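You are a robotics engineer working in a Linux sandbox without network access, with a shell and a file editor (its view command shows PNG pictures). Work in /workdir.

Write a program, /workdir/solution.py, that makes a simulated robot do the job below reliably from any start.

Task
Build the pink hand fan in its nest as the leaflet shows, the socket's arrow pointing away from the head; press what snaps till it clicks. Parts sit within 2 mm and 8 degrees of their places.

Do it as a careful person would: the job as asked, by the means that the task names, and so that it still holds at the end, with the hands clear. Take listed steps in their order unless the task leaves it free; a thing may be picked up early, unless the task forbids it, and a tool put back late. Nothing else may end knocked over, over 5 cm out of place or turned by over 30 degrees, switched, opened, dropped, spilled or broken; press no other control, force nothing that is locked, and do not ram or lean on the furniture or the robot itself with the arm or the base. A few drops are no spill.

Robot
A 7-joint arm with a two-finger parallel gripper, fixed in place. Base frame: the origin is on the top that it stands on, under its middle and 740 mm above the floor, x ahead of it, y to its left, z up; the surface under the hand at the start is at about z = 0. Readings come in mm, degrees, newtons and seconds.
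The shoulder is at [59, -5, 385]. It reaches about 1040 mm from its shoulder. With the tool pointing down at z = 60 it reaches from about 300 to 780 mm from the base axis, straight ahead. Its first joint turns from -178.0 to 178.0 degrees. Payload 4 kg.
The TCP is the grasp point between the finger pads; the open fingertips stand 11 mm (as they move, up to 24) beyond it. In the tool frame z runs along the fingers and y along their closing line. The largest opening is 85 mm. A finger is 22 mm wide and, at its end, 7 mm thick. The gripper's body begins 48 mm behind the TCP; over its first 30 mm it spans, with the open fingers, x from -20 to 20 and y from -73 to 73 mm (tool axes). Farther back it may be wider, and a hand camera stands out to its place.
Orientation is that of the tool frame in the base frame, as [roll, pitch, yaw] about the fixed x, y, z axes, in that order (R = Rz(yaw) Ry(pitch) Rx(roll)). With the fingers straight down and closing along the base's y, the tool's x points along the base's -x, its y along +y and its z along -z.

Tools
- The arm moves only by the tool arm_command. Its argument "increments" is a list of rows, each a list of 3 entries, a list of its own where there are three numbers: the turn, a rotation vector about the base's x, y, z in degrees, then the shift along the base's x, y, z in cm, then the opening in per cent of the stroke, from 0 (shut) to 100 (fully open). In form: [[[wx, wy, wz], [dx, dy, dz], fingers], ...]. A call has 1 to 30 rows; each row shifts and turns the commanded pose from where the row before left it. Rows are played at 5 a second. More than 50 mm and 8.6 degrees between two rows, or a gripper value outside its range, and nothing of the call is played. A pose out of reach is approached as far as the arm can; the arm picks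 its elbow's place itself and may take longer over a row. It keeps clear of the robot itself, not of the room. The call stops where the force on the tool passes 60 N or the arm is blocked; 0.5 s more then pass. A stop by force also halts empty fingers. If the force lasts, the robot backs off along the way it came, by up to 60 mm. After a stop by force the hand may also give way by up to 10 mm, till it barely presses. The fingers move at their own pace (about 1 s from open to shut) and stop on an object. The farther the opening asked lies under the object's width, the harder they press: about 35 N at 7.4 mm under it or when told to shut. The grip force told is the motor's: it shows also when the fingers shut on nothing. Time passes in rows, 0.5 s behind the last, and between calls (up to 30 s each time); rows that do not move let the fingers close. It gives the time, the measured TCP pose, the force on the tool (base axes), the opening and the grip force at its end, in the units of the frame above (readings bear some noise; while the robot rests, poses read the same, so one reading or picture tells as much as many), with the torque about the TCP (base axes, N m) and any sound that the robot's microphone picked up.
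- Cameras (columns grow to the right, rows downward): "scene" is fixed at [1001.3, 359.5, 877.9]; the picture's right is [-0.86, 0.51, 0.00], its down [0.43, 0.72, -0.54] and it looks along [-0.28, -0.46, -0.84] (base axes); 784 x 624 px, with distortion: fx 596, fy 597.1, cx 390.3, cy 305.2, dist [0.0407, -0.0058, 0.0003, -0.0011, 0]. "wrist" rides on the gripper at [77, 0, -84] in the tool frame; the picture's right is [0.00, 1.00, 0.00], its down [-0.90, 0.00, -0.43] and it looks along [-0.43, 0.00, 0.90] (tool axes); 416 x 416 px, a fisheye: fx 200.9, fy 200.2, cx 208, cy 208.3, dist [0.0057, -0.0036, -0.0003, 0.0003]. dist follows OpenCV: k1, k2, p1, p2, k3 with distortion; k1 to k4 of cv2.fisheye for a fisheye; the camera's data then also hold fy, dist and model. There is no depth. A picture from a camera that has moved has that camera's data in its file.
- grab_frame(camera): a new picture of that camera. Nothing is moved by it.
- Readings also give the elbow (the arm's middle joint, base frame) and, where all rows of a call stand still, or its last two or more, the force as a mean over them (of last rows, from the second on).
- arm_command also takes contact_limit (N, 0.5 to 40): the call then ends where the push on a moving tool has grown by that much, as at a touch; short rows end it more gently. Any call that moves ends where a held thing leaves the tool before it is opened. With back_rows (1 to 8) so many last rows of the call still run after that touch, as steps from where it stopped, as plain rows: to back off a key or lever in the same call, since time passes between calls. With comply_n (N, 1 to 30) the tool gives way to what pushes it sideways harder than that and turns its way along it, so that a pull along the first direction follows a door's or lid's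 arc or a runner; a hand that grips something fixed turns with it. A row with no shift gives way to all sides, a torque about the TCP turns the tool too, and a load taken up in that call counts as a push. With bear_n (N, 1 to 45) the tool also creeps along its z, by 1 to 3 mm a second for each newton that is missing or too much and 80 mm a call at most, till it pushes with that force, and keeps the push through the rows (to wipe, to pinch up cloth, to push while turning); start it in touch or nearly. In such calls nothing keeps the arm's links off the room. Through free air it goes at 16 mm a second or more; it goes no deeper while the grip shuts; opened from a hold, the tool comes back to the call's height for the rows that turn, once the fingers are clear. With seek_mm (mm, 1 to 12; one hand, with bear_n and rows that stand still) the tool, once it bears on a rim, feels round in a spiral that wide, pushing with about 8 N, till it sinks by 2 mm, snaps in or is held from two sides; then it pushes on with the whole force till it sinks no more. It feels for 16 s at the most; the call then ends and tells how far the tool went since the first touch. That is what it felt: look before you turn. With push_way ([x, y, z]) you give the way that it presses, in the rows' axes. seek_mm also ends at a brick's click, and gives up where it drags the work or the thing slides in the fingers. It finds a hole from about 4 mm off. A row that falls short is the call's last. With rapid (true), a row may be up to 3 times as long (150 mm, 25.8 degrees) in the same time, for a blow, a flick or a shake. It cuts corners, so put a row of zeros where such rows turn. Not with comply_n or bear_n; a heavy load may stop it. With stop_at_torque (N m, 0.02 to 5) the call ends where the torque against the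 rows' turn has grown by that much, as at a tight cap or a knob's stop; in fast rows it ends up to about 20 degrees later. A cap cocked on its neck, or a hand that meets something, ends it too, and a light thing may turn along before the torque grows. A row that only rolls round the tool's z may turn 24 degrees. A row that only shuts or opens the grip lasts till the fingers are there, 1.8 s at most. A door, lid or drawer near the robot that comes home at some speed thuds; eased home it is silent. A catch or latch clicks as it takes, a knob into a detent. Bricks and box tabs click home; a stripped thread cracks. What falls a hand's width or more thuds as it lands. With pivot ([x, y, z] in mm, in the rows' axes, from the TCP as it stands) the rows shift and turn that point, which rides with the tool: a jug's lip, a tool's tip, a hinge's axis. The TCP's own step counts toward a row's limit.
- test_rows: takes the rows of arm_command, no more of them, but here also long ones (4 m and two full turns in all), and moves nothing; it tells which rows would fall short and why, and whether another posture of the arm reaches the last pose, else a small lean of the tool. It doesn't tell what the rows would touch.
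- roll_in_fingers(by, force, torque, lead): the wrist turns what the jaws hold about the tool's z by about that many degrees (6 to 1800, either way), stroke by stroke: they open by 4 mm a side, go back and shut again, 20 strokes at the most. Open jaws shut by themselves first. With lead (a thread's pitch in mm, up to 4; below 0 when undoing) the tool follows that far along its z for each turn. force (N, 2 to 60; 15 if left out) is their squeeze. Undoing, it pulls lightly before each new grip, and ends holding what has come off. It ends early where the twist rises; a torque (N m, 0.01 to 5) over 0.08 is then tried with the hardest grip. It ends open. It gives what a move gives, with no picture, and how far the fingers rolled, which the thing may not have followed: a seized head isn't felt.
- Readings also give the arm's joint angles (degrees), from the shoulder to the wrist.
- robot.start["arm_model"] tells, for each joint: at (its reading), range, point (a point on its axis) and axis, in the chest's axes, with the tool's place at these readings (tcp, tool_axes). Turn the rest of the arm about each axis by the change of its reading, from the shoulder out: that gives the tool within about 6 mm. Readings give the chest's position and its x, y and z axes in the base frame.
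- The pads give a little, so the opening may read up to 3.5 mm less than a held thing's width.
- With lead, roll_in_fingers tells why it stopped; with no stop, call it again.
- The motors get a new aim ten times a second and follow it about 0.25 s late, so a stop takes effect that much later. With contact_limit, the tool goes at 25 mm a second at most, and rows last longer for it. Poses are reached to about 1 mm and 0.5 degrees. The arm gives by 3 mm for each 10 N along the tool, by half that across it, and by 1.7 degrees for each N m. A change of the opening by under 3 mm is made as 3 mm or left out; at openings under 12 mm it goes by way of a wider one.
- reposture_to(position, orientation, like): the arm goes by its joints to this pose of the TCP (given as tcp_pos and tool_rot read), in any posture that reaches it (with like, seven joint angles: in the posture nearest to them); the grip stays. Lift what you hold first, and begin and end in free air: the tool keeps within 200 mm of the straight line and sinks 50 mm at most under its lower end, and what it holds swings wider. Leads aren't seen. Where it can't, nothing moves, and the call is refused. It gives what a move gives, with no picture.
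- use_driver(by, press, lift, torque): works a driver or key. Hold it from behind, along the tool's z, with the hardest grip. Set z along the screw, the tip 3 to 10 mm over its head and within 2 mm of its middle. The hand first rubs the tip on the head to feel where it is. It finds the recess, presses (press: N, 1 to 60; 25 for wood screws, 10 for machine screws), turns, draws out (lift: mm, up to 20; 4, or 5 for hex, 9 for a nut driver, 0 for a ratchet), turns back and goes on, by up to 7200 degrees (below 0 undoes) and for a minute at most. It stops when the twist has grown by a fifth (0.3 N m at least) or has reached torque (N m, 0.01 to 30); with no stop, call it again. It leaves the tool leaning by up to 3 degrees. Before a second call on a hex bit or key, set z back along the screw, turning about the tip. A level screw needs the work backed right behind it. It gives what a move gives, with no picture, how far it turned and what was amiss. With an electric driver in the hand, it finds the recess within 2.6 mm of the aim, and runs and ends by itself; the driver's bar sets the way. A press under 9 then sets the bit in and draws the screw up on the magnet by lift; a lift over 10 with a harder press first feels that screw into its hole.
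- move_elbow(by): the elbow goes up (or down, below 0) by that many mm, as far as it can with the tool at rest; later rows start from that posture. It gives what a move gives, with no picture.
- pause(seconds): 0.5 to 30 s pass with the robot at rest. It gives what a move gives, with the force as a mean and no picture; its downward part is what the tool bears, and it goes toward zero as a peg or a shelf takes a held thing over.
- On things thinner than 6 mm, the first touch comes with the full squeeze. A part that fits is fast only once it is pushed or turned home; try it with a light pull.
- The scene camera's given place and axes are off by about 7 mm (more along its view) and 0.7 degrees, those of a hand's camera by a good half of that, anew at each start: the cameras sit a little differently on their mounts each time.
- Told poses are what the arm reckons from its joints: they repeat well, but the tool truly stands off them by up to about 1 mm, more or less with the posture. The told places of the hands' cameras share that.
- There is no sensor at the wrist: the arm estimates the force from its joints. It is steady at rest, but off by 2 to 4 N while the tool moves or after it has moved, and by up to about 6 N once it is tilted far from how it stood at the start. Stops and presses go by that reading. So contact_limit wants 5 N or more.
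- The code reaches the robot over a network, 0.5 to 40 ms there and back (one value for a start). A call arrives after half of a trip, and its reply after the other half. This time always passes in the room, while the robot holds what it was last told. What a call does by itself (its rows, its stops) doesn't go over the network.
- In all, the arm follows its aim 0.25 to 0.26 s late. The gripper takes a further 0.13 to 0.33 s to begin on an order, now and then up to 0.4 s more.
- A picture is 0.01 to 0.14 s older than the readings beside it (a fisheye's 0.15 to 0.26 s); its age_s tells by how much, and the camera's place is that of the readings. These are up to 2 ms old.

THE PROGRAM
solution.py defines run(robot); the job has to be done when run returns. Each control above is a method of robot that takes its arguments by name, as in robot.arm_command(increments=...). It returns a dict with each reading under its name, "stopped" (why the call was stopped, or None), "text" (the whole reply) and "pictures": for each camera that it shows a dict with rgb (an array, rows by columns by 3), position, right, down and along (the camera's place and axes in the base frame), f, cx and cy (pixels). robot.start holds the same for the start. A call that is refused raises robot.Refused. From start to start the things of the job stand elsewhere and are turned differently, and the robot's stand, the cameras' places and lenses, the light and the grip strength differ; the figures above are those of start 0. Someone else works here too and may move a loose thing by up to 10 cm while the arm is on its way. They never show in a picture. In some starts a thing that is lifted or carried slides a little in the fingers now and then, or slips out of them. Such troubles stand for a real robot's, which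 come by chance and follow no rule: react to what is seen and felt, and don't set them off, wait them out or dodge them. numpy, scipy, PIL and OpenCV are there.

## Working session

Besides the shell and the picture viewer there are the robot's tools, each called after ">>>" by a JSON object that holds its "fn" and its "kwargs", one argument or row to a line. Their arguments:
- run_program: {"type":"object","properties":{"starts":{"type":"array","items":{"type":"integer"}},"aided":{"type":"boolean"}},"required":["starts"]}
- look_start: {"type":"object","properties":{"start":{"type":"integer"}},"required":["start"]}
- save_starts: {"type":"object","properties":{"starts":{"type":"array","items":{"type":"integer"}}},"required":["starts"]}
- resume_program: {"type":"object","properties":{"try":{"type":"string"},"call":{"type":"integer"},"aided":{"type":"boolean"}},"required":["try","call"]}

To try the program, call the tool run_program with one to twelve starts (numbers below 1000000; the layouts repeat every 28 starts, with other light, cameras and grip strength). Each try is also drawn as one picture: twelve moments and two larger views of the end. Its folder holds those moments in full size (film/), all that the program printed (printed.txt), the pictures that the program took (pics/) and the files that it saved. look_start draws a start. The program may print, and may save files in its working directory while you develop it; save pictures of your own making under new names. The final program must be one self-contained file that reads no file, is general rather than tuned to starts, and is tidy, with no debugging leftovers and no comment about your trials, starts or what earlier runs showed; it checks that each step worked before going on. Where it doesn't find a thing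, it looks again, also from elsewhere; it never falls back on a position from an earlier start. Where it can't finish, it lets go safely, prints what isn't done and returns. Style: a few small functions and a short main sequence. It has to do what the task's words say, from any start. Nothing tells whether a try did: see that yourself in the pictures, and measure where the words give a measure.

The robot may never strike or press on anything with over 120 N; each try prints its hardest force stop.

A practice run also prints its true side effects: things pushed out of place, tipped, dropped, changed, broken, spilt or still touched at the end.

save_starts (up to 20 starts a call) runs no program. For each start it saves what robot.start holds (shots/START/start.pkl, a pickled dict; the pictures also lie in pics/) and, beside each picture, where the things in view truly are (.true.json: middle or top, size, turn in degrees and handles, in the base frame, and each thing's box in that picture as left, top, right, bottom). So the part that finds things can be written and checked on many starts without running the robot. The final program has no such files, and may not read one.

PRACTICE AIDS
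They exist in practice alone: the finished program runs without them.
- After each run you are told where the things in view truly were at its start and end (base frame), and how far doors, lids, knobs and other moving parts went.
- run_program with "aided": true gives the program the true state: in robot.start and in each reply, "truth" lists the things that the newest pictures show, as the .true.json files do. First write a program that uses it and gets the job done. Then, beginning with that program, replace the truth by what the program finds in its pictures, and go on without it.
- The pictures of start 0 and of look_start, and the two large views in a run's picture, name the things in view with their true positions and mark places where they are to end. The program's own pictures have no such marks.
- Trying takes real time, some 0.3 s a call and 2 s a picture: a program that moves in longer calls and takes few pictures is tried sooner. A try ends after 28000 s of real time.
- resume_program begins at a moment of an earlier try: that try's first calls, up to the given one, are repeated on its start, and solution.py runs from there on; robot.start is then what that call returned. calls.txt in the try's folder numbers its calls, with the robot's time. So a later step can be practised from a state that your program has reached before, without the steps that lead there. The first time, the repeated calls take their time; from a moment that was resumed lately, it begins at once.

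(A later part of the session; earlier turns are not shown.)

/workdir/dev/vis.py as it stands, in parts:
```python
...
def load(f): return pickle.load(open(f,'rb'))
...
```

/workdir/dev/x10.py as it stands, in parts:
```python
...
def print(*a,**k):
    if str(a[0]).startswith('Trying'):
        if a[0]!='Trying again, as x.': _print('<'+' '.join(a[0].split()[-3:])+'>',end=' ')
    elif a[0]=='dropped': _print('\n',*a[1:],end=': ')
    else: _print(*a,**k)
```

```bash
cd /workdir && cat runs/051_start80/log.txt | head -80; ls runs/051_start80 runs/051_start80/film; cat dev/dbg.py dev/x11.py dev/summ.py
```

```text
   0 nest [654.0 262.0 624.0 -290.0] 0.70 [627.0 -53.00 0.00 90.00]
  13 calibrated [613.8 -64.83 0.00 89.63] [0.34 0.36 0.91 1.48 3.99 7.80] 0.99
  19 candidate handle shell 0.91 [677.8 -270.8 4.00 88.88]
  19 candidate handle shell 0.50 [676.9 -247.2 4.00 -91.29]
  19 candidate socket block 0.84 [675.6 -380.7 4.00 90.25]
  19 candidate battery cell 0.83 [466.0 -100.6 0.00 89.39]
  19 candidate cell clip 0.83 [609.2 -294.8 4.00 87.94]
  19 candidate cell clip 0.48 [514.3 -106.5 0.00 89.15]
  19 candidate switch board 0.86 [610.6 -224.7 4.00 88.59]
  19 candidate button cap 0.71 [608.1 -364.0 4.00 0.00]
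  19 candidate button cap 0.46 [734.1 323.0 4.00 0.00]
  19 candidate head housing 0.62 [711.4 234.3 4.00 90.10]
  19 candidate motor 0.98 [727.7 319.0 4.00 0.00]
  19 candidate motor 0.51 [611.6 -227.6 0.00 0.00]
  19 candidate motor 0.46 [609.1 -358.0 4.00 0.00]
  19 candidate motor 0.45 [562.2 -224.7 4.00 0.00]
  19 candidate motor 0.45 [653.0 86.76 0.00 0.00]
  19 candidate motor 0.42 [688.1 -209.3 4.00 0.00]
  19 candidate impeller 0.61 [663.1 307.5 4.00 0.00]
  19 candidate front grille 0.75 [581.7 214.3 4.00 0.00]
  19 candidate display cap 0.72 [646.3 215.1 4.00 0.00]
  19 candidate front ring 0.88 [579.7 303.9 4.00 0.00]
  19 candidate handle cover 0.79 [544.4 -295.4 4.00 88.92]
  21 fit handle shell 0.93 [677.4 -270.7 4.00 88.89]
  24 grasp handle shell [-0.07 -0.37 -0.13] 40.10 [-0.40 0.40 0.00]
  26 carried handle shell None 40.10
  27 touch handle shell [-0.30 -0.41 7.20]
  28 odd sought handle shell [-1.19 -3.21 2.40]
  33 pressed handle shell 3.12
  34 odd take out handle shell 3.12
  36 free place [0.62 -98.00 0.00] 50.00 40.20
  38 odd grasp handle shell [2.40 -0.17 7.04] 46.20
  41 fit handle shell 0.00 [642.8 -305.8 0.00 72.00]
cpu 52
runs/051_start80:
calls.txt
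film
film.png
log.pkl
log.txt
pics
printed.txt
solution.py

runs/051_start80/film:
00_0s.png
01_13s.png
02_20s.png
03_33s.png
04_62s.png
05_73s.png
06_90s.png
07_102s.png
08_111s.png
09_131s.png
10_150s.png
11_164s.png

import time as _time, pickle as _pickle, traceback as _tb
_LOG=[]; _ROBOT=[None]; _T0=_time.process_time()
def _fmt(a):
    if isinstance(a,Part): return a.name
    if isinstance(a,View): return '<view>'
    if isinstance(a,(float,np.floating)): return f'{a:.2f}'
    if isinstance(a,(np.ndarray,list,tuple)):
        try: return '['+' '.join(f'{v:.1f}' if abs(v)>=100 else f'{v:.2f}' for v in np.ravel(np.array(a,float)))+']'
        except Exception: return str(a)
    return str(a)
_LINES=[]
def note(*a):
    r=_ROBOT[0]; _LINES.append(f'{r.n if r else 0:4d} '+' '.join(_fmt(x) for x in a))
    if r is None: print(_LINES[-1])
    else: r.log.append(('note',r.n,[x.name if isinstance(x,Part) else None if isinstance(x,View) else str(x) if isinstance(x,Exception) else x for x in a]))
class _Spy:
    def __init__(s,robot): s._r=robot; s.start=robot.start; s.Refused=robot.Refused; s.n=0; s.log=[]
    def __getattr__(s,name):
        f=getattr(s._r,name)
        def call(**k):
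            out=f(**k); s.n+=1
            s.log.append((name,s.n,k,{a:b for a,b in out.items() if a!='pictures'}))
            t=out['text']; st=out['stopped']
            if st and 'by as much as was asked' not in st: note('STOP',st[:200])
            if 'heard' in t: note('HEARD',t.partition('heard')[2].split('\n')[0][:60])
            if 'out of reach' in t: note('REACH')
            return out
        return call
_run=run
def run(robot):
    r=_ROBOT[0]=_Spy(robot)
    try: _run(r)
    except Exception: print(_tb.format_exc()[-900:])
    finally:
        _LINES.append(f'cpu {_time.process_time()-_T0:.0f}')
        open('log.txt','w').write('\n'.join(_LINES)+'\n'); _pickle.dump(r.log,open('log.pkl','wb'))
def hook(*a): pass

_withdraw=Builder.withdraw
def withdraw(b):
    if len(b.built)==13:
        out=[]
        for turn in (0,):
            v=b.arm.look_at(placed([60,0,0],b.nest),b.nest[3],105)
            r={}
            for p in (COVER,RING,CAP):
                s=np.array([*placed([p.seat[0],0,p.seat[1]],b.nest),b.nest[3]])
                q,_,sh=refine([v],p,s,(0,1,3) if p.period else (0,1),reaches=(3,2,1.5)); r[p]=q; out+=[turned(q-s,-s[3]),sh]
        note('final',*out)
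    _withdraw(b)
Builder.withdraw=withdraw
import sys,pickle,glob,re,numpy as np
sys.path.insert(0,'dev')
for d in sorted(glob.glob(f'runs/{sys.argv[1]}*')):
    try: L=open(d+'/log.txt').read().split('\n')
    except Exception as e: print(d,'no log'); continue
    out=[]
    for l in L:
        w=l.split()
        if len(w)<2: continue
        nums=[float(x) for x in re.findall(r'-?\d+\.\d+',l)]
        k=w[1]; show=False
        if k in('STOP','REACH','lost','odd'): show=True
        if k=='HEARD' and 'snap' not in l: show=True
        if k=='fit' and nums[0]<.56: show=True
        if k=='match' and nums[0]<.55: show=True
        if k=='touch' and nums[2]>2.3: show=True
        if k=='push' and (nums[2]>1.4 or 'False' in l): show=True
        if k=='check' and (max(abs(nums[0])-(2 if 'block' in l else 0),abs(nums[1]))>1.6 or nums[-1]<.5): show=True
        if k=='grasp' and abs(nums[2])>(3 if 'ring' in l else 1.6): show=True
        if k=='pressed' and abs(nums[0])>1.0: show=True
        if k=='calibrated' and nums[-1]<.93: show=True
        if show: out.append(l.strip())
    n=sum(' grasp ' in l for l in L); print('==',d,'grasps',n,L[-2],open(d+'/printed.txt').read().strip()[:70]); print('\n'.join('   '+o for o in out[:int(sys.argv[2]) if len(sys.argv)>2 else 14]))
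```

```bash
cd /workdir && sed -n 305,560p dev/main.py
```

```text
def stencil(part, yaw, slant, half, step):
    """Masks of a part from above, each with the colours that belong there.

    What lies 1 mm under the top of its body is seen shifted by slant.
    """
    top = part.patches[0][1]

    def fill(shape, heights, grow):
        points = np.vstack([turned(shape, yaw) + (top - z) * slant for z in heights])
        mask = np.zeros((2 * half + 1,) * 2, np.uint8)
        cv2.fillConvexPoly(mask, cv2.convexHull(np.int32((points / step + half) * 16)), 1, shift=4)
        kernel = cv2.getStructuringElement(cv2.MORPH_ELLIPSE, (2 * abs(grow) + 1,) * 2)
        return (cv2.dilate if grow > 0 else cv2.erode)(mask, kernel) > 0

    body = part.patches[0][0]
    masks = [(fill(body, (0, top), 4) & ~fill(body, (0, top), 1), part.around)]
    for shape, z, colours in part.patches:
        masks = [(mask & ~fill(shape, [z], 0), names) for mask, names in masks] + [(fill(shape, [z], -1), colours)]
    return [(np.float32(mask / max(mask.sum(), 1)), colours) for mask, colours in masks if colours]


def match(view, part, centre, spread, step=1.0):
    """The likeliest pose of an upright part within spread of centre, and its score from 0 to 1."""
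    top = part.patches[0][1]
    slant = (view.origin[:2] - centre[:2]) / view.origin[2]
    half = int((radius(part) + top * np.linalg.norm(slant)) / step) + 6
    points = grid(centre, TRAY_FLOOR + top, spread + half * step, step)
    names = view.colours(points)
    maps = {colours: np.float32(coloured(names, colours)) for _, colours in stencil(part, 0, slant, half, step)}
    best = 0.0, None
    for yaw in range(0, max(part.period, 1), 6 if half * step > 45 else 10):
        score = cv2.blur(np.prod([cv2.matchTemplate(maps[colours], mask, cv2.TM_CCORR)
                                  for mask, colours in stencil(part, yaw, slant, half, step)], 0), (3, 3))
        i, j = np.unravel_index(score.argmax(), score.shape)
        if score[i, j] > best[0]:
            best = score[i, j], np.array([*points[i + half, j + half, :2], 0, yaw])
    return best


def floor_height(view, part, pose):
    """The height of what a part lies on: a tray, the cell's dark rest or the table."""
    rim = edge(*part.patches[0][:2])
    names = view.colours(placed(np.column_stack([rim[:, :2] + 5 * rim[:, 2:4], rim[:, 4]]), pose)[None])
    if coloured(names, 'tray navy').mean() > 0.4:
        return TRAY_FLOOR
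    return 3.0 if part is CELL and (names == 'black').mean() > 0.2 else 0.0


def edge_points(view, rows, pose):
    """The outline as this view sees it: a wall that faces the camera ends at its foot."""
    points = placed(rows[:, [0, 1, 4]], pose)
    normals = turned(rows[:, 2:4], pose[3])
    facing = ((view.origin - points)[:, :2] * normals).sum(1) > 0
    points[facing, 2] = pose[2] + rows[facing, 5]
    return points, np.column_stack([normals, 0 * facing])


def measure_edge(view, rows, pose, reach):
    """Finds an outline within reach pixels: its points in the part's frame, the pixels and their normals."""
    points, normals = edge_points(view, rows, pose)
    seen = view.shows(points) & view.shows(points + 2 * normals)
    if seen.sum() < 3:
        return np.zeros((0, 3)), np.zeros((0, 2)), np.zeros((0, 2))
    points, normals = points[seen], normals[seen]
    pixels = view.project(points)
    along = view.project(points + 0.1 * turned(normals, 90)) - pixels
    along /= np.linalg.norm(along, axis=1, keepdims=True)
    across = turned(along, 90)
    offsets = np.arange(-reach - 1.5, reach + 1.6, 0.25)
    lines = pixels[:, None] + offsets[:, None] * across[:, None]
    profiles = sum(view.sample(lines + k * along[:, None]) ** 1.5 for k in (-1, 0, 1))
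    contrast = np.median(profiles[:, offsets < -1].mean(1) - profiles[:, offsets > 1].mean(1), 0)
    slope = (profiles[:, :-6] - profiles[:, 6:]) @ contrast
    offsets = offsets[3:-3]
    i = np.argmax((slope * np.exp(-0.5 * (offsets / (reach + 1)) ** 2))[:, 1:-1], 1) + 1
    before, peak, after = (slope[np.arange(len(i)), i + k] for k in (-1, 0, 1))
    shift = offsets[i] + 0.25 * np.clip(0.5 * (before - after) / np.minimum(before - 2 * peak + after, -1e-6), -2, 2)
    good = (peak > 0.2 * np.median(abs(peak))) & (abs(shift) < reach + 0.3)
    own = turned(points - pose[:3], -pose[3])
    return own[good], (pixels + shift[:, None] * across)[good], across[good]


def refine(views, part, pose, free=(0, 1, 3), mount=None, reaches=(5, 3, 2, 1.5)):
    """Fits a part's edges in the views, and the camera's mount too if one is given.

    Returns the pose, the mount and the share of the edges that was found where it belongs.
    """
    pose, free = np.array(pose, float), list(free)
    extra = 0 if mount is None else 6

    def unpack(d):
        moved = pose.copy()
        moved[free] += d[:len(free)]
        if extra:
            for view in views:
                view.remount(mount + d[-6:])
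        return moved

    def misfit(d):
        moved = unpack(d)
        return np.concatenate([((view.project(placed(own, moved)) - pixels) * across).sum(1) - d[len(free)]
                               for view, (own, pixels, across) in found] + [0.05 * d[:len(free) + 1]]
                              + ([(mount + d[-6:]) * [1, 1, 1, .1, .1, .1]] if extra else []))

    for reach in reaches:
        found = [(view, measure_edge(view, rows, pose, reach)) for view in views for rows in part.edges]
        fit = least_squares(misfit, np.zeros(len(free) + 1 + extra), loss='cauchy', f_scale=reach / 5)
        pose = unpack(fit.x)
        mount = mount + fit.x[-6:] if extra else None
    count = sum(len(own) for _, (own, _, _) in found)
    shown = sum(view.shows(edge_points(view, rows, pose)[0]).sum() for view in views for rows in part.edges)
    return pose, mount, (abs(fit.fun[:count]) < 0.7).sum() / max(shown, 10)


def mark_colour(view, part, pose):
    """The mean colour at the places of the part's marks."""
    return view.sample(view.project(placed([part.marks], pose)))[0].mean(0)


def has_hole(view, pose):
    """Tells the cover from the shell, which has the same outline."""
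    red = view.sample(view.project(placed([[[34, 0, 15], [-34, 0, 15]]], pose)))[0, :, 0]
    return red.min() < 0.45 * red.max()


def locate(view, part, centre, spread, yaw, step=1.0):
    """How well an upright loose part shows near centre, from 0 to 1, and its exact pose.

    Of the yaws at which the part looks the same, it takes the one nearest yaw.
    """
    score, pose = match(view, part, centre, spread, step)
    if score < 0.4:
        return 0.0, pose
    pose[2:] = floor_height(view, part, pose), pose[3] if part.period else yaw
    if part is HOUSING:
        pose = refine([view], part, pose, (0, 1), reaches=(3, 3, 2))[0]
        pose[3] = max(range(360), key=lambda turn: mark_colour(view, part, [*pose[:3], turn]) @ PINKNESS)
    fits = [refine([view], part, pose + [0, 0, 0, turn], (0, 1, 3) if part.faces else (0, 1),
                   reaches=(5 if part.period else 3, 3, 2, 2, 1.5)) for turn in (0, 180)[:1 + (part.period == 360)]]
    pose, _, share = max(fits, key=lambda fit: fit[2] * mark_colour(view, part, fit[0])[0]) if part.marks else fits[0]
    pose[3] = yaw + wrap(pose[3] - yaw, part.period or 360)
    if part in (SHELL, COVER) and has_hole(view, pose) != (part is COVER):
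        return 0.0, pose
    return score * share, pose


def candidates(views, part, need):
    """The likeliest poses of an upright part in overview pictures."""
    found = [locate(view, part, view.origin[:2] + offset, 62, 0, 1.25)
             for view, offset in product(views, product((-120, 0, 120), repeat=2))]
    best = []
    for quality, pose in sorted(found, key=lambda f: -f[0]):
        if quality > need and all(apart(pose, other) > 15 for other in best):
            note('candidate', part.name, quality, pose)
            best.append(pose)
    return best[:3]


def silhouette(view, part, pose, z):
    """Points round what an upright part hides, in this view, of the level z."""
    rays = placed([[*point, h] for point in part.patches[0][0] for h in (0, part.height)], pose) - view.origin
    return view.origin + rays * (z - view.origin[2]) / rays[:, 2:]


def lumps(view, part, centre, spread, nest, known):
    """The outlines of the patches with a part's colour and about its size, but for the nest and known parts."""
    size, thickness = max(2 * radius(part), part.height), min(part.width, part.height)
    points = grid(centre, 2 + thickness / 2, spread + size, 1)
    names = view.colours(points)
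    on_nest = np.all(abs(turned(points - nest[:3], -nest[3])[..., :2] - [31.5, 0]) < [113, 48], -1)
    own = np.uint8(coloured(names, part.colour) & ~(on_nest & coloured(names, 'grey')))
    for other, pose in known:
        hull = cv2.convexHull(np.int32((silhouette(view, other, pose, points[0, 0, 2]) - points[0, 0])[:, :2].round()))
        cv2.polylines(cv2.fillConvexPoly(own, hull, 0), [hull], True, 0, 4)
    own = cv2.morphologyEx(own, cv2.MORPH_OPEN, np.ones((2, 2)), anchor=(1, 1))
    own = cv2.morphologyEx(own, cv2.MORPH_CLOSE, np.ones((2 * int(size / 10) + 1,) * 2))
    for blob in cv2.findContours(own, cv2.RETR_EXTERNAL, cv2.CHAIN_APPROX_SIMPLE)[0]:
        width, length = sorted(cv2.minAreaRect(blob)[1])
        if 0.6 * size < length < 1.5 * size + (20 if part is HOUSING else 2) and width > 0.6 * thickness:
            yield points[0, 0, :2] - 1 + cv2.convexHull(blob)[:, 0]


def finger_room(view, pose, width, grip):
    """How much of the ground under both fingers is bare, with no tray's rim in their way, from 0 to 1."""
    feet = list(product((-13, -6, 0, 6, 13), np.outer((-1, 1), width / 2 + np.array([4, 9, 15])).ravel(), [8]))
    names = view.colours(placed(feet, pose)[None])
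    shares = np.mean(names == 'table'), np.mean(names == 'tray')
    return sum(shares) if grip > TRAY_RIM else max(shares)


def rough_shape(view, part, outline, liked, liking):
    """A box round an outline and its pose, turned near the liked yaw so that the fingers have room at its sides."""
    thickness = min(part.width, part.height)
    grip = max(thickness / 2 - 10, 1.5)
    options, area = [], cv2.contourArea(np.float32(outline))
    for yaw, aside in product(liked + np.arange(-90, 90, 7.5), (0, -6, 6)):
        own = turned(outline, -yaw)
        length, width = np.ptp(own, axis=0)
        pose = np.array([*turned((own.min(0) + own.max(0)) / 2 + [aside, 0], yaw), 0, yaw])
        narrow = np.clip(np.log(length / width), -0.6, 0.6) * (-1 if part.flat and not part.period else 1)
        cost = 0.01 * abs(aside) + liking * abs(yaw - liked) + 0.4 * length * width / area + (width > 72)
        options.append((finger_room(view, pose, width, grip) + 0.25 * narrow - cost, length, width, pose))
    _, length, width, pose = max(options, key=lambda option: option[0])
    shape = replace(part, patches=[(box(length, width), thickness, part.colour)], width=width, grip=grip, low=grip,
                    height=max(length, part.height), period=180, askew=15, ledge=False, setback=CAMERA_AHEAD,
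                    fallen=True)
    pose[2] = floor_height(view, shape, pose)
    return shape, pose


def find_trays(view):
    """The middles of the blue trays."""
    points = grid((400, 0), TRAY_FLOOR, 750, 4)
    blue = cv2.morphologyEx(np.uint8(view.colours(points) == 'tray'), cv2.MORPH_OPEN, np.ones((3, 3)))
    blobs = cv2.findContours(blue, cv2.RETR_EXTERNAL, cv2.CHAIN_APPROX_SIMPLE)[0]
    boxes = [cv2.minAreaRect(blob) for blob in blobs if 20000 < 16 * cv2.contourArea(blob) < 80000]
    return [points[0, 0, :2] + 4 * np.array(middle) for middle, size, _ in boxes if 4 * max(size) < 310]


# ---------------------------------------------------------------- moving

def bearing(point):
    return np.degrees(np.arctan2(point[1] - SHOULDER[1], point[0] - SHOULDER[0]))


def reachable(pose, margin=0, shifts=0):
    """Whether the arm reaches a hand pose, or that pose with each of the shifts."""
    wrist = shifts + pose[:3] - hand_rotation(*pose[3:]).apply([0, 0, WRIST_TO_TCP])
    distance = np.linalg.norm(wrist - SHOULDER, axis=-1)
    return (WRIST_RANGE[0] + margin < distance) & (distance < WRIST_RANGE[1] - margin)


def within_reach(pose, margin=0):
    """The nearest hand pose on the same bearing that the arm reaches."""
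    pose = np.array(pose, float)
    step = turned([-5 if np.linalg.norm(pose[:2]) > 500 else 5, 0], bearing(pose))
    for _ in range(60):
        if not reachable(pose, margin):
            pose[:2] += step
    return pose


def hand_at(tip, yaw, lean, gap):
    """The hand's pose that puts the middle of the fingertips at tip."""
    return np.array([*(tip - hand_rotation(yaw, lean).apply([0, 0, tip_length(gap)])), yaw, lean])


def raised(pose, by=0.0, to=None):
    return np.array([*pose[:2], pose[2] + by if to is None else to, *pose[3:]])


def hand_for(pose, hold):
    """The hand's pose that puts a part at pose; hold is the hand's pose in the part's frame."""
    return np.array([*placed(hold[:3], pose), pose[3] + hold[3], hold[4]])
```

```bash
cd /workdir && sed -n 560,792p dev/main.py
```

```text
def stance(part, poses, turns, most_lean, setback=0.0):
    """The least leaning hold with which the hand reaches a part at all those poses, or None."""
    def twist(turn):
        return max(abs(wrap(pose[3] + turn - bearing(pose))) for pose in poses)

    def cost(option):
        askew = abs(wrap(option[0], 180)) * (2.5 if part.period else 0.02)
        return abs(option[1]) + askew + 40 * (abs(option[0]) > 90) + 0.002 * twist(option[0])

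    turns = [turn + half for turn in turns for half in (0, 180) if twist(turn + half) <= 175]
    for turn, lean in sorted(product(turns, range(-most_lean, most_lean + 1, 2)), key=cost):
        height = max(part.grip, part.low + 11 * abs(np.sin(np.radians(lean)))) if lean else part.grip
        hold = hand_at(turned([-setback, 0, height], turn), turn, lean, part.width)
        if all(reachable(raised(hand_for(pose, hold), up)) for pose in poses for up in (0, 100)):
            return hold


def any_stance(part, pose, setback=0.0):
    hold = stance(part, [pose], range(-part.askew, part.askew + 1, 5), 32, setback)
    if hold is None:
        raise Failed(f'the {part.name} is out of reach')
    return hold


class Arm:
    """Moves the hand through poses. It keeps track of what the arm was last told, as rows are relative."""

    def __init__(self, robot):
        self.robot, self.reading = robot, robot.start
        self.gap = robot.start['finger_gap']
        self.mount, self.gains, self.home, self.clicked = np.zeros(6), None, None, False
        self.resync()

    @property
    def tcp(self):
        return np.array(self.reading['tcp_pos'], float)

    @property
    def rotation(self):
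        return Rot.from_euler('xyz', self.reading['tool_rot'], degrees=True)

    @property
    def tip(self):
        return self.tcp + self.rotation.apply([0, 0, tip_length(self.reading['finger_gap'])])

    def resync(self):
        self.aim, self.aim_rotation, self.moves = self.tcp, self.rotation, 1
        _, lean, yaw = self.reading['tool_rot']
        wrist = bearing(self.tcp) + self.reading['joint angles'][6]
        self.pose = np.array([*self.tcp, wrist + wrap(yaw - wrist), lean])

    def rows_to(self, goal, step):
        goal = np.array(goal, float)
        goal[3] = bearing(goal) + wrap(goal[3] - bearing(goal))
        way = goal - self.pose
        count = int(np.ceil(max(np.linalg.norm(way[:3]) / step, np.linalg.norm(way[3:]) / 7.5, 1)))
        for pose in np.linspace(self.pose, goal, count + 1)[1:]:
            rotation = hand_rotation(*pose[3:])
            turn, shift = (rotation * self.aim_rotation.inv()).as_rotvec(degrees=True), (pose[:3] - self.aim) / 10
            split = int(max(np.linalg.norm(turn) / 8.5, np.linalg.norm(shift) / 4.9)) + 1
            yield from [[(turn / split).tolist(), (shift / split).tolist(), self.opening]] * split
            self.aim, self.aim_rotation = pose[:3], rotation
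        self.pose = goal

    @property
    def opening(self):
        return float(np.clip(100 * self.gap / STROKE, 0, 100))

    def move(self, *path, step=40.0, rest=0, **options):
        """Plays a path of hand poses and finger gaps. Returns False if it was stopped on the way."""
        rows, still = [], [[0, 0, 0], [0, 0, 0]]
        for item in path:
            if np.ndim(item):
                rows += self.rows_to(item, step)
            else:
                self.gap = item
                rows.append(still + [self.opening])
        rows += [still + [self.opening]] * rest
        for i in range(0, len(rows), 30):
            self.reading = self.robot.arm_command(increments=rows[i:i + 30], **options)
            self.clicked |= 'snap' in self.reading['text'].partition('heard')[2]
            if self.reading['stopped'] or 'out of reach' in self.reading['text']:
                self.resync()
                return False
        if not options and any(np.ndim(item) for item in path):
            self.moves = min(self.moves + 1, 6)
            self.aim = self.aim + (self.tcp - self.aim) / self.moves
            slip = (self.rotation * self.aim_rotation.inv()).as_rotvec()
            self.aim_rotation = Rot.from_rotvec(slip / self.moves) * self.aim_rotation
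        return True

    def travel(self, goal, height=LOOK_Z, gap=None, step=40, rest=3):
        """Goes up, across at that height or more, and down to goal."""
        height = max(height, goal[2], self.pose[2])
        path = [raised(self.pose, to=height)] if height > self.pose[2] + 2 else []
        path += [] if gap is None else [gap]
        path += [within_reach(raised(goal, to=height))] + ([goal] if goal[2] < height else [])
        return self.move(*path, step=step, rest=rest)

    def touch(self, goal, force=7, beyond=0.0):
        """Goes slowly to goal and on beyond it till it meets that force.

        Beyond the goal it aims a little inwards, as the arm gives outwards under a load.
        """
        end = goal + beyond * np.array([*turned([-0.2, 0], bearing(goal)), -1, 0, 0])
        self.move(goal, end, step=4, contact_limit=force)

    def push(self, force):
        """Pushes down on what the hand touches."""
        self.touch(self.pose, force, 0.8 * force + 6)

    def seek(self, force):
        """Feels round for the seat with what the hand holds, and pushes it in."""
        self.move(rest=3, bear_n=force, seek_mm=3, push_way=[0, 0, -1])
        self.resync()

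    def swing_to(self, point):
        """Goes high above a point, with little twisting of the wrist."""
        self.move(within_reach(raised(self.pose, to=max(HIGH_Z, self.pose[2]))))
        twist = np.clip(self.pose[3] - bearing(self.pose), -165, 165)
        self.move(within_reach([*point[:2], HIGH_Z, bearing(point) + twist, 0], margin=30))

    def unwind(self):
        """Takes the posture with the elbow up and the wrist least twisted, high above its home."""
        self.swing_to(self.home)
        yaw, turn = self.home[3], bearing(self.tcp)
        self.reading = self.robot.reposture_to(position=self.tcp.tolist(), orientation=[180, 0, wrap(yaw)],
                                               like=[turn, 40, 0, 80, 0, 60, wrap(yaw - turn)])
        self.resync()

    def look(self):
        view = View(self.robot.grab_frame(camera='wrist')['pictures']['wrist'], self.reading, self.mount, self.gains)
        self.gains = view.gains
        return view

    def look_at(self, point, yaw, z=LOOK_Z, lean=0, setback=CAMERA_AHEAD):
        """A picture with open fingers from above point, or from as near to there as the arm gets."""
        goal = within_reach([*(point[:2] - turned([setback, 0], yaw)), z, yaw, lean])
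        flipped = abs(self.reading['joint angles'][4]) > 100
        if flipped or not self.travel(goal, gap=STROKE):
            note('odd unwind', flipped)
            self.unwind()
            if not self.travel(goal, gap=STROKE):
                raise Failed('the hand did not get to where it should look from')
        return self.look()


# ---------------------------------------------------------------- the job

class Builder:
    def __init__(self, robot):
        self.robot, self.arm = robot, Arm(robot)
        self.nest, self.trays, self.built = None, [], []
        self.stock = {}     # for each part, where it seemed to lie before the work began
        self.frames = {}    # for each host, the nest's frame as it follows from how the host sits
        self.lie = 0.0      # the yaw of the last part found
        self.hint = None    # where the present part was last known to be
        self.upsets = 0     # how many tries with it have failed since it fell or was rolled over, the fall included
        self.empty = []     # where the fingers have shut on nothing since it was last held
        self.bench = None   # the free place on which it is rolled over
        self.rolls = 0
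        self.level = 0.0    # the error in the heights that the hand feels

    def find_nest(self):
        """Finds the trays and, roughly, the nest between them. Ends with the hand high above it."""
        arm, picture = self.arm, self.robot.start['pictures']['scene']
        for place in ((380, 0), (380, -200), (380, 200), None):
            scene = View(picture)
            self.trays = find_trays(scene)
            if len(self.trays) == 2:
                score, pose = match(scene, NEST, np.mean(self.trays, 0), 250, 3)
                note('nest', self.trays, score, pose)
                if score > 0.4:
                    arm.home = pose
                    arm.unwind()
                    return pose
            if place:
                arm.swing_to(place)
                picture = self.robot.grab_frame(camera='scene')['pictures']['scene']
        raise Failed('the nest and its trays were not found')

    def calibrate(self, pose):
        """Measures the nest from several sides, and with it how the wrist camera sits on its mount."""
        arm, views = self.arm, []
        for x, turn, z, lean in ((70, 0, 135, 0), (130, 0, 90, 0), (70, -70, 90, 0), (90, 45, 90, 0), (90, 0, 90, 20)):
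            yaw = pose[3] + turn * np.sign(wrap(pose[3] - bearing(pose)))
            views.append(arm.look_at(placed([x, 0, 0], pose), yaw, z, lean))
            if len(views) == 1:
                pose = refine(views, NEST, match(views[0], NEST, pose, 40, 1.5)[1], (0, 1, 2, 3), reaches=(10, 6, 3))[0]
                pose[2] = 0
        self.nest, arm.mount, share = refine(views, NEST, pose, mount=arm.mount, reaches=(12, 8, 5, 3, 2, 1.5))
        note('calibrated', self.nest, arm.mount, share)
        if share < 0.5:
            raise Failed('the nest could not be measured')
        self.lie = self.nest[3]

    def survey(self, z=150, turn=0):
        """Overview pictures of the trays and the nest."""
        places = sorted([*self.trays, self.nest[:2]], key=lambda p: -turned(p, -self.nest[3])[0])
        yaw = self.nest[3] - turn * np.sign(wrap(self.nest[3] - bearing(self.nest)))
        return [self.arm.look_at(place, yaw, z, setback=65) for place in places]

    def take_stock(self):
        views = self.survey()
        self.stock = {part: candidates(views, part, 0.42)[:1] for part in STEPS}

    def others(self, view, part):
        """The parts that are built or still to come, with their poses as this view shows them or else as known."""
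        known = [(other, self.seat(other)) for other in self.built]
        for other in after(part):
            for earlier in self.stock[other]:
                quality, pose = locate(view, other, earlier, 50, 0, 1.25)
                known.append((other, pose if quality > 0.45 else earlier))
        return known

    def mistaken(self, view, part, pose, quality=0.0):
        """Whether what lies at pose is rather one of the later parts."""
        return any(locate(view, other, pose, 8, 0)[0] > max(quality, 0.52) for other in after(part))

    def strays(self, view, part, centre, spread):
        """What may be a fallen part, the nearest first: lumps on open ground, away from the fan."""
        fan = placed(np.linspace([-45, 0, 0], [HEAD_X, 0, 0]), self.nest)
        found = [rough_shape(view, part, outline, self.lie, 0.0015 * min(self.upsets, 3))
                 for outline in lumps(view, part, centre, spread, self.nest, self.others(view, part))]
        return [(shape, pose) for shape, pose in sorted(found, key=lambda f: apart(f[1], centre))
                if apart(pose, centre) < spread and apart(pose, fan).min() > 30
                and finger_room(view, pose, shape.width, shape.grip) > 0.55 and not self.mistaken(view, part, pose)]

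    def room_behind(self, pose):
        """How far the hand may stand behind a pose. It stays over the trays, as a wall may stand beyond them."""
        return turned(pose[:2] - np.array(self.trays), -self.nest[3])[:, 0].max() + 90
```

View /workdir/runs/051_start80/film.png

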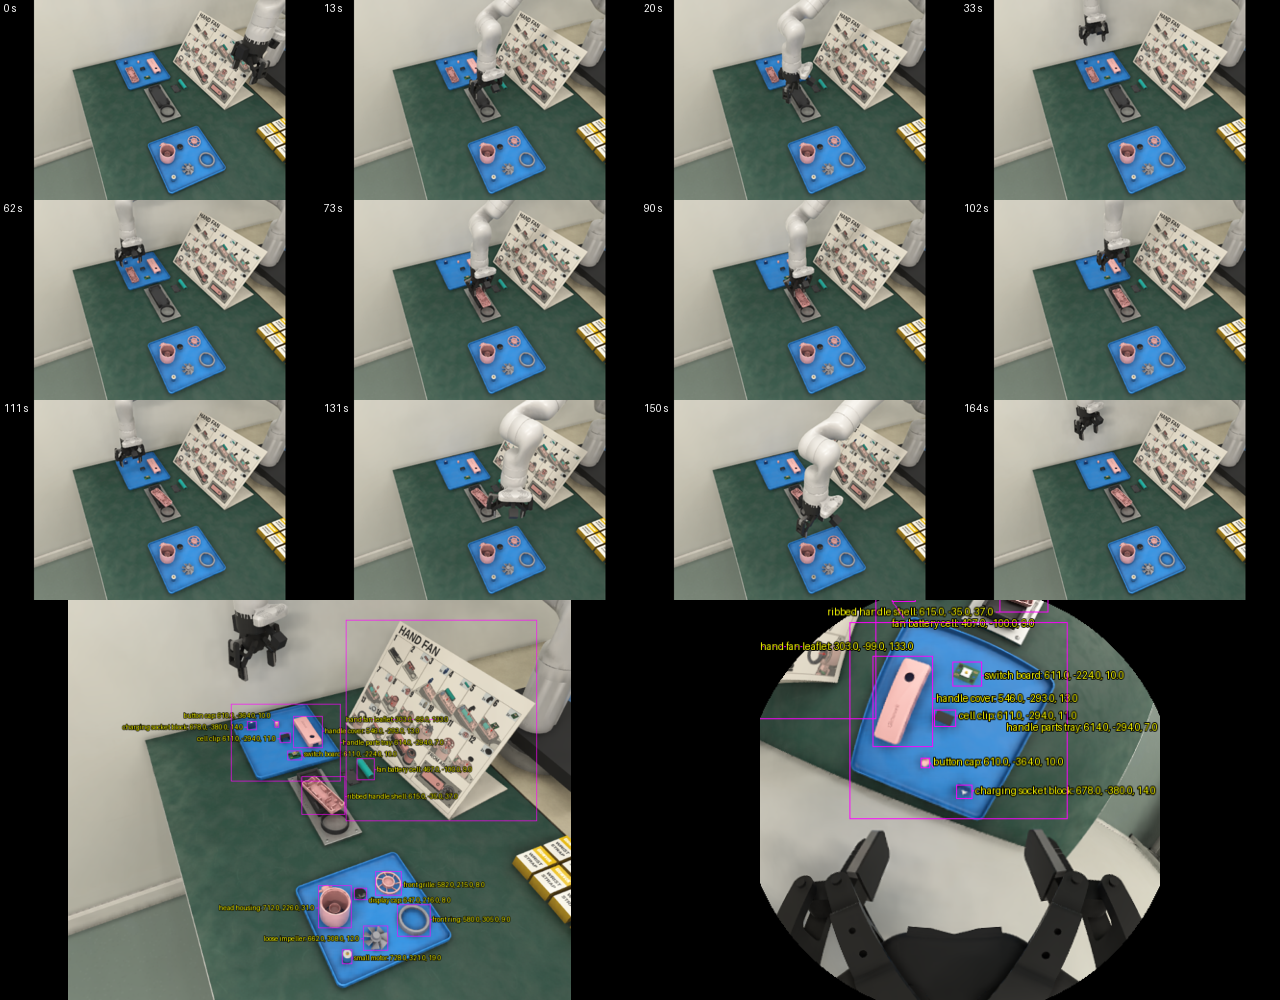

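```bash
cd /workdir && python3 dev/summ.py 051 9; grep -h ' final ' runs/051*/log.txt
```

```text
== runs/051_start117 grasps 15 cpu 29 Trying again, as the head housing stuck above its seat.
The fan is bui
   28 odd sought handle shell [0.67 0.20 -0.40]
   64 fit battery cell 0.48 [522.6 -59.24 0.00 71.16]
   122 touch head housing [0.44 0.50 7.10]
   123 odd sought head housing [0.64 0.90 6.00]
   123 odd put back head housing
   212 pressed front ring 1.41
   223 touch handle cover [-0.56 -0.63 6.80]
   224 STOP stopped in row 3: it sank and bears again, or is held from two sides; the commanded pose is now the measured one
   224 odd sought handle cover [0.74 0.37 0.00]
== runs/051_start80 grasps 2 cpu 52 Trying again, as the handle shell could not be gripped.
Not done, as t
   27 touch handle shell [-0.30 -0.41 7.20]
   28 odd sought handle shell [-1.19 -3.21 2.40]
   33 pressed handle shell 3.12
   34 odd take out handle shell 3.12
   38 odd grasp handle shell [2.40 -0.17 7.04] 46.20
   41 fit handle shell 0.00 [642.8 -305.8 0.00 72.00]
== runs/051_start81 grasps 14 cpu 28 The fan is built.
   206 touch handle cover [0.57 -0.54 8.10]
   207 STOP stopped in row 3: it sank and bears again, or is held from two sides; the commanded pose is now the measured one
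   207 odd sought handle cover [0.68 0.16 1.60]
== runs/051_start82 grasps 15 cpu 29 The fan is built.

== runs/051_start83 grasps 17 cpu 29 Trying again, as the battery cell was lost on its way.
Trying again, a
   55 STOP stopped in row 4: the held thing left the tool; the commanded pose is now the measured one
   182 STOP stopped in row 8: the held thing left the tool; the commanded pose is now the measured one
   184 fit front ring 0.00 [586.6 48.69 0.00 0.00]
   184 odd strays front ring [541.5 16.51 0.00 173.1 54.88 63.14]
   186 fit front ring 0.25 [547.1 18.28 0.00 113.1]
   186 odd strays front ring [542.7 18.98 0.00 173.1 54.26 63.00]
   198 fit front ring 0.45 [481.3 -60.30 0.00 270.1]
   198 odd strays front ring [480.5 -60.73 0.00 270.1 61.01 59.03]
   234 touch handle cover [-0.89 -0.72 5.40]
== runs/051_start84 grasps 15 cpu 29 The fan is built.
   195 pressed display cap 1.08
== runs/051_start85 grasps 14 cpu 29 Trying again, as the head housing stuck above its seat.
The fan is bui
   107 touch head housing [-0.18 -1.11 6.90]
   108 STOP stopped in row 3: it sank and bears again, or is held from two sides; the commanded pose is now the measured one
   108 odd sought head housing [1.32 -4.61 0.90]
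   108 odd put back head housing
   121 touch head housing [0.52 -0.76 7.60]
   122 STOP stopped in row 3: it sank and bears again, or is held from two sides; the commanded pose is now the measured one
   122 odd sought head housing [-1.58 0.64 -0.30]
== runs/051_start86 grasps 14 cpu 29 The fan is built.
   190 touch front ring [0.05 -0.45 2.70]
   206 touch handle cover [-0.19 -0.68 4.90]
   207 STOP stopped in row 3: it sank and bears again, or is held from two sides; the commanded pose is now the measured one
   207 odd sought handle cover [0.70 1.03 -0.10]
== runs/051_start87 grasps 16 cpu 27 Trying again, as the handle cover stuck above its seat.
The fan is bui
   83 touch cell clip [-0.21 -0.54 4.50]
   84 STOP stopped in row 3: it sank and bears again, or is held from two sides; the commanded pose is now the measured one
   84 odd sought cell clip [0.49 0.66 0.40]
   217 touch handle cover [-0.36 -1.03 6.30]
   218 odd sought handle cover [0.05 -2.23 4.20]
   218 odd put back handle cover
   231 touch handle cover [-0.49 -0.63 6.40]
   232 STOP stopped in row 3: it sank and bears again, or is held from two sides; the commanded pose is now the measured one
   232 odd sought handle cover [1.30 0.98 1.10]
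== runs/051_start88 grasps 17 cpu 29 Trying again, as the head housing stuck above its seat.
The fan is bui
   132 touch head housing [-0.27 -0.08 7.00]
   133 odd sought head housing [1.43 -1.68 4.10]
   133 odd put back head housing
 228 final [-1.01 0.37 0.00 -0.47] 0.84 [-0.61 0.11 0.00 0.00] 0.85 [0.11 -0.08 0.00 0.00] 0.70
 212 final [-0.85 0.26 0.00 -0.42] 0.85 [-0.66 0.83 0.00 0.00] 0.93 [-0.65 0.51 0.00 0.00] 0.76
 223 final [-1.13 -0.23 0.00 -0.28] 0.84 [0.14 -0.51 0.00 0.00] 0.74 [-0.91 -0.58 0.00 0.00] 0.54
 240 final [0.44 0.15 0.00 -0.19] 0.79 [-0.08 -0.29 0.00 0.00] 0.92 [-0.43 -0.66 0.00 0.00] 0.64
 225 final [-0.88 -0.70 0.00 0.04] 0.85 [0.26 -0.31 0.00 0.00] 0.70 [-0.87 -1.35 0.00 0.00] 0.56
 214 final [-1.38 -0.44 0.00 0.07] 0.85 [-0.62 -0.13 0.00 0.00] 0.87 [-0.15 -0.47 0.00 0.00] 0.70
 211 final [-0.25 0.00 0.00 0.25] 0.77 [0.53 0.10 0.00 0.00] 0.90 [0.92 -0.51 0.00 0.00] 0.66
 237 final [-0.42 -0.63 0.00 -0.34] 0.88 [-0.47 -0.45 0.00 0.00] 0.79 [-0.28 -0.27 0.00 0.00] 0.66
 252 final [-1.45 0.38 0.00 0.00] 0.85 [-0.66 0.08 0.00 0.00] 0.87 [0.25 -0.15 0.00 0.00] 0.72
```

```bash
cd /workdir && ls runs/051_start80/pics | head -60; sed -n 18,42p runs/051_start80/calls.txt | cut -c1-200; python3 - <<'E'
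import pickle
L=pickle.load(open('runs/051_start80/log.pkl','rb'))
for e in L:
    if e[0]!='note' and 'truth' in e[3] and e[1]<45:
        for t in e[3]['truth'] or []:
            if 'shell' in str(t.get('name')): print(e[0],e[1],{k:v for k,v in t.items() if k in('middle','turn','size')})
E
```

```text
000_scene.json
000_scene.png
000_wrist.json
000_wrist.png
006_wrist.json
006_wrist.png
009_wrist.json
009_wrist.png
011_wrist.json
011_wrist.png
014_wrist.json
014_wrist.png
016_wrist.json
016_wrist.png
019_wrist.json
019_wrist.png
021_wrist.json
021_wrist.png
024_wrist.json
024_wrist.png
027_wrist.json
027_wrist.png
047_wrist.json
047_wrist.png
053_wrist.json
053_wrist.png
055_wrist.json
055_wrist.png
058_wrist.json
058_wrist.png
060_wrist.json
060_wrist.png
063_wrist.json
063_wrist.png
065_wrist.json
065_wrist.png
067_wrist.json
067_wrist.png
070_wrist.json
070_wrist.png
072_wrist.json
072_wrist.png
074_wrist.json
074_wrist.png
18 32.7 s arm_command
19 32.7 s grab_frame
20 61.9 s arm_command
21 61.9 s grab_frame
22 64.1 s arm_command
23 65.6 s arm_command
24 67.3 s arm_command
25 68.5 s arm_command
26 71.4 s arm_command
27 73.1 s arm_command
28 90.2 s arm_command
29 91.9 s arm_command
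30 93.2 s arm_command
31 95.4 s arm_command
32 97.0 s arm_command
33 98.4 s arm_command
34 99.1 s arm_command
35 102.2 s arm_command
36 102.2 s grab_frame
37 104.8 s arm_command
38 106.5 s arm_command
39 107.4 s arm_command
40 110.5 s arm_command
41 110.6 s grab_frame
42 114.9 s arm_command
arm_command 1 {'size': [120.0, 40.0, 13.0]}
arm_command 2 {'size': [120.0, 40.0, 13.0]}
reposture_to 3 {'size': [120.0, 40.0, 13.0]}
arm_command 4 {'size': [120.0, 40.0, 13.0]}
grab_frame 5 {'size': [120.0, 40.0, 13.0]}
arm_command 6 {'size': [120.0, 40.0, 13.0]}
grab_frame 7 {'size': [120.0, 40.0, 13.0]}
arm_command 8 {'size': [120.0, 40.0, 13.0]}
grab_frame 9 {'size': [120.0, 40.0, 13.0]}
arm_command 10 {'size': [120.0, 40.0, 13.0]}
grab_frame 11 {'size': [120.0, 40.0, 13.0]}
arm_command 12 {'size': [120.0, 40.0, 13.0]}
grab_frame 13 {'size': [120.0, 40.0, 13.0]}
arm_command 14 {'size': [120.0, 40.0, 13.0]}
grab_frame 15 {'size': [120.0, 40.0, 13.0]}
arm_command 16 {'size': [120.0, 40.0, 13.0]}
grab_frame 17 {'size': [120.0, 40.0, 13.0]}
arm_command 18 {'size': [120.0, 40.0, 13.0]}
grab_frame 19 {'size': [120.0, 40.0, 13.0]}
arm_command 20 {'size': [120.0, 40.0, 13.0]}
grab_frame 21 {'size': [120.0, 40.0, 13.0]}
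arm_command 22 {'size': [120.0, 40.0, 13.0]}
arm_command 23 {'size': [120.0, 40.0, 13.0]}
arm_command 24 {'size': [120.0, 40.0, 13.0]}
arm_command 25 {'size': [120.0, 40.0, 13.0]}
arm_command 26 {'size': [120.0, 40.0, 13.0]}
arm_command 27 {'size': [120.0, 40.0, 13.0]}
arm_command 28 {'size': [120.0, 40.0, 13.0]}
arm_command 29 {'size': [120.0, 40.0, 13.0]}
arm_command 30 {'size': [120.0, 40.0, 13.0]}
arm_command 31 {'size': [120.0, 40.0, 13.0]}
arm_command 32 {'size': [120.0, 40.0, 13.0]}
arm_command 33 {'size': [120.0, 40.0, 13.0]}
arm_command 34 {'size': [120.0, 40.0, 13.0]}
arm_command 35 {'size': [120.0, 40.0, 13.0]}
grab_frame 36 {'size': [120.0, 40.0, 13.0]}
arm_command 37 {'size': [120.0, 40.0, 13.0]}
arm_command 38 {'size': [120.0, 40.0, 13.0]}
arm_command 39 {'size': [120.0, 40.0, 13.0]}
arm_command 40 {'size': [120.0, 40.0, 13.0]}
grab_frame 41 {'size': [120.0, 40.0, 13.0]}
arm_command 42 {'size': [120.0, 40.0, 13.0]}
grab_frame 43 {'size': [120.0, 40.0, 13.0]}
arm_command 44 {'size': [120.0, 40.0, 13.0]}
```

View /workdir/runs/051_start80/film/05_73s.png

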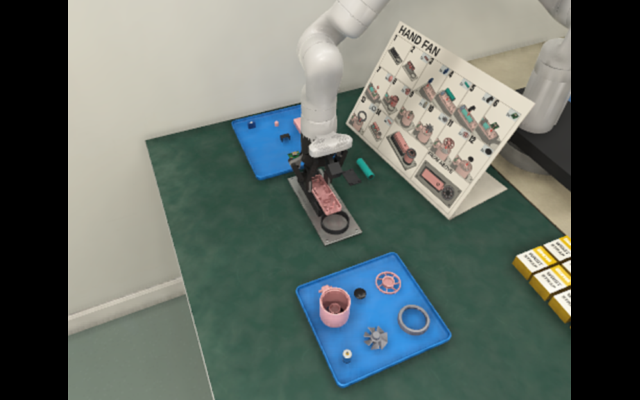

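```bash
cd /workdir && python3 - <<'E'
import pickle
L=pickle.load(open('runs/051_start80/log.pkl','rb'))
for e in L:
    if e[0]!='note' and 'truth' in e[3] and 17<e[1]<42:
        for t in e[3]['truth'] or []:
            if 'shell' in str(t.get('name')): print(e[0],e[1],{k:v for k,v in t.items() if k not in('name','size','box')}, e[3]['tcp_pos'],e[3]['moment'],e[3]['ft_force'])
E
cat runs/051_start80/printed.txt
```

```text
arm_command 18 {'centre': [679.0, -270.0, 11.0], 'yaw': 89.0, 'tilt': 0, 'foot_top_z': [4.0, 17.0]} [623.3, -355.2, 150.1] [-0.06, 0.01, 0.04] [-0.1, 1.0, -0.2]
Trying again, as the handle shell could not be gripped.
Not done, as the handle shell was not found. Still to fit: handle shell, socket block, battery cell, cell clip, switch board, button cap, head housing, motor, impeller, front grille, display cap, front ring, handle coverTraceback (most recent call last):
  File "<stdin>", line 6, in <module>
KeyError: 'tcp_pos'
```

```bash
cd /workdir && python3 - <<'E'
import pickle
L=pickle.load(open('runs/051_start80/log.pkl','rb'))
for e in L:
    if e[0]!='note' and 'truth' in e[3] and 17<e[1]<42:
        for t in e[3]['truth'] or []:
            if 'shell' in str(t.get('name')): print(e[0],e[1],{k:v for k,v in t.items() if k not in('name','size','box')}, e[3].get('tcp_pos'),e[3].get('moment'),e[3].get('ft_force'))
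E
```

```text
arm_command 18 {'centre': [679.0, -270.0, 11.0], 'yaw': 89.0, 'tilt': 0, 'foot_top_z': [4.0, 17.0]} [623.3, -355.2, 150.1] [-0.06, 0.01, 0.04] [-0.1, 1.0, -0.2]
grab_frame 19 {'centre': [679.0, -270.0, 11.0], 'yaw': 89.0, 'tilt': 0, 'foot_top_z': [4.0, 17.0]} None None None
arm_command 20 {'centre': [679.0, -270.0, 11.0], 'yaw': 89.0, 'tilt': 0, 'foot_top_z': [4.0, 17.0]} [677.0, -271.1, 90.1] [-0.07, -0.12, 0.04] [0.0, 0.3, -0.9]
grab_frame 21 {'centre': [679.0, -270.0, 11.0], 'yaw': 89.0, 'tilt': 0, 'foot_top_z': [4.0, 17.0]} None None None
arm_command 22 {'centre': [679.0, -239.0, 11.0], 'yaw': 90.0, 'tilt': 0, 'foot_top_z': [4.0, 17.0]} [677.5, -271.4, 45.1] [0.17, -0.14, 0.05] [-0.1, -0.9, -0.4]
arm_command 23 {'centre': [679.0, -239.0, 11.0], 'yaw': 90.0, 'tilt': 0, 'foot_top_z': [4.0, 17.0]} [677.2, -271.1, 28.7] [0.08, -0.07, 0.05] [-0.4, 0.4, -0.2]
arm_command 24 {'centre': [678.0, -239.0, 11.0], 'yaw': 89.0, 'tilt': 0, 'foot_top_z': [4.0, 17.0]} [677.3, -271.1, 29.0] [0.09, -0.08, 0.06] [-0.4, 0.4, 0.0]
arm_command 25 {'centre': [678.0, -239.0, 51.0], 'yaw': 89.0, 'tilt': 0, 'foot_top_z': [44.0, 57.0]} [676.6, -271.2, 69.2] [-0.01, 0.0, -0.08] [-0.1, 1.1, 0.3]
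arm_command 26 {'centre': [614.0, -33.0, 52.0], 'yaw': 90.0, 'tilt': 0, 'foot_top_z': [45.0, 59.0]} [613.8, -65.8, 70.1] [0.03, -0.15, -0.02] [-0.6, 0.3, 0.2]
arm_command 27 {'centre': [615.0, -33.0, 40.0], 'yaw': 90.0, 'tilt': 1, 'foot_top_z': [31.0, 48.0]} [614.2, -65.5, 57.2] [0.0, -0.02, 0.0] [-0.5, 0.7, 0.3]
arm_command 28 {'centre': [617.0, -33.0, 37.0], 'yaw': 89.0, 'tilt': 6, 'foot_top_z': [25.0, 50.0]} [617.0, -66.4, 52.4] [-0.15, -0.16, -0.07] [-4.5, -2.1, 9.3]
arm_command 29 {'centre': [617.0, -33.0, 37.0], 'yaw': 89.0, 'tilt': 5, 'foot_top_z': [25.0, 49.0]} [617.1, -66.5, 52.5] [0.06, -0.02, 0.04] [-0.5, 0.0, -0.2]
arm_command 30 {'centre': [617.0, -33.0, 37.0], 'yaw': 89.0, 'tilt': 5, 'foot_top_z': [25.0, 49.0]} [617.0, -64.0, 77.2] [0.09, 0.05, -0.12] [0.3, 0.2, -0.6]
arm_command 31 {'centre': [617.0, -33.0, 37.0], 'yaw': 89.0, 'tilt': 5, 'foot_top_z': [25.0, 49.0]} [613.6, -63.8, 73.3] [0.16, 0.06, -0.02] [0.4, 0.1, 0.2]
arm_command 32 {'centre': [618.0, -33.0, 37.0], 'yaw': 90.0, 'tilt': 5, 'foot_top_z': [25.0, 49.0]} [613.8, -63.9, 64.0] [-0.05, 0.06, 0.02] [-0.6, 0.6, 2.1]
arm_command 33 {'centre': [618.0, -34.0, 37.0], 'yaw': 90.0, 'tilt': 5, 'foot_top_z': [25.0, 49.0]} [615.0, -64.2, 64.2] [-0.03, 0.1, 0.01] [-0.5, 0.5, 2.9]
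arm_command 34 {'centre': [618.0, -34.0, 37.0], 'yaw': 90.0, 'tilt': 5, 'foot_top_z': [25.0, 49.0]} [614.5, -64.4, 83.6] [-0.17, -0.08, -0.02] [-0.4, 1.7, -0.6]
arm_command 35 {'centre': [618.0, -34.0, 37.0], 'yaw': 90.0, 'tilt': 5, 'foot_top_z': [25.0, 49.0]} [613.5, -129.4, 149.5] [-0.11, -0.08, -0.01] [-0.5, 0.9, -0.3]
grab_frame 36 {'centre': [618.0, -34.0, 37.0], 'yaw': 90.0, 'tilt': 5, 'foot_top_z': [25.0, 49.0]} None None None
arm_command 37 {'centre': [618.0, -34.0, 37.0], 'yaw': 90.0, 'tilt': 5, 'foot_top_z': [25.0, 49.0]} [614.1, -65.1, 70.0] [-0.16, 0.08, 0.01] [0.9, 1.1, -0.1]
arm_command 38 {'centre': [617.0, -35.0, 41.0], 'yaw': 101.0, 'tilt': 17, 'foot_top_z': [24.0, 57.0]} [616.2, -65.0, 60.3] [-0.17, -0.04, 0.01] [1.0, 1.0, 0.7]
arm_command 39 {'centre': [615.0, -35.0, 37.0], 'yaw': 101.0, 'tilt': 6, 'foot_top_z': [25.0, 49.0]} [614.7, -64.7, 90.1] [0.01, -0.12, -0.08] [-0.2, 0.4, -0.9]
arm_command 40 {'centre': [615.0, -35.0, 37.0], 'yaw': 101.0, 'tilt': 6, 'foot_top_z': [25.0, 49.0]} [676.8, -270.9, 90.0] [-0.1, 0.03, 0.03] [0.0, 1.2, -0.3]
grab_frame 41 {'centre': [615.0, -35.0, 37.0], 'yaw': 101.0, 'tilt': 6, 'foot_top_z': [25.0, 49.0]} None None None
```

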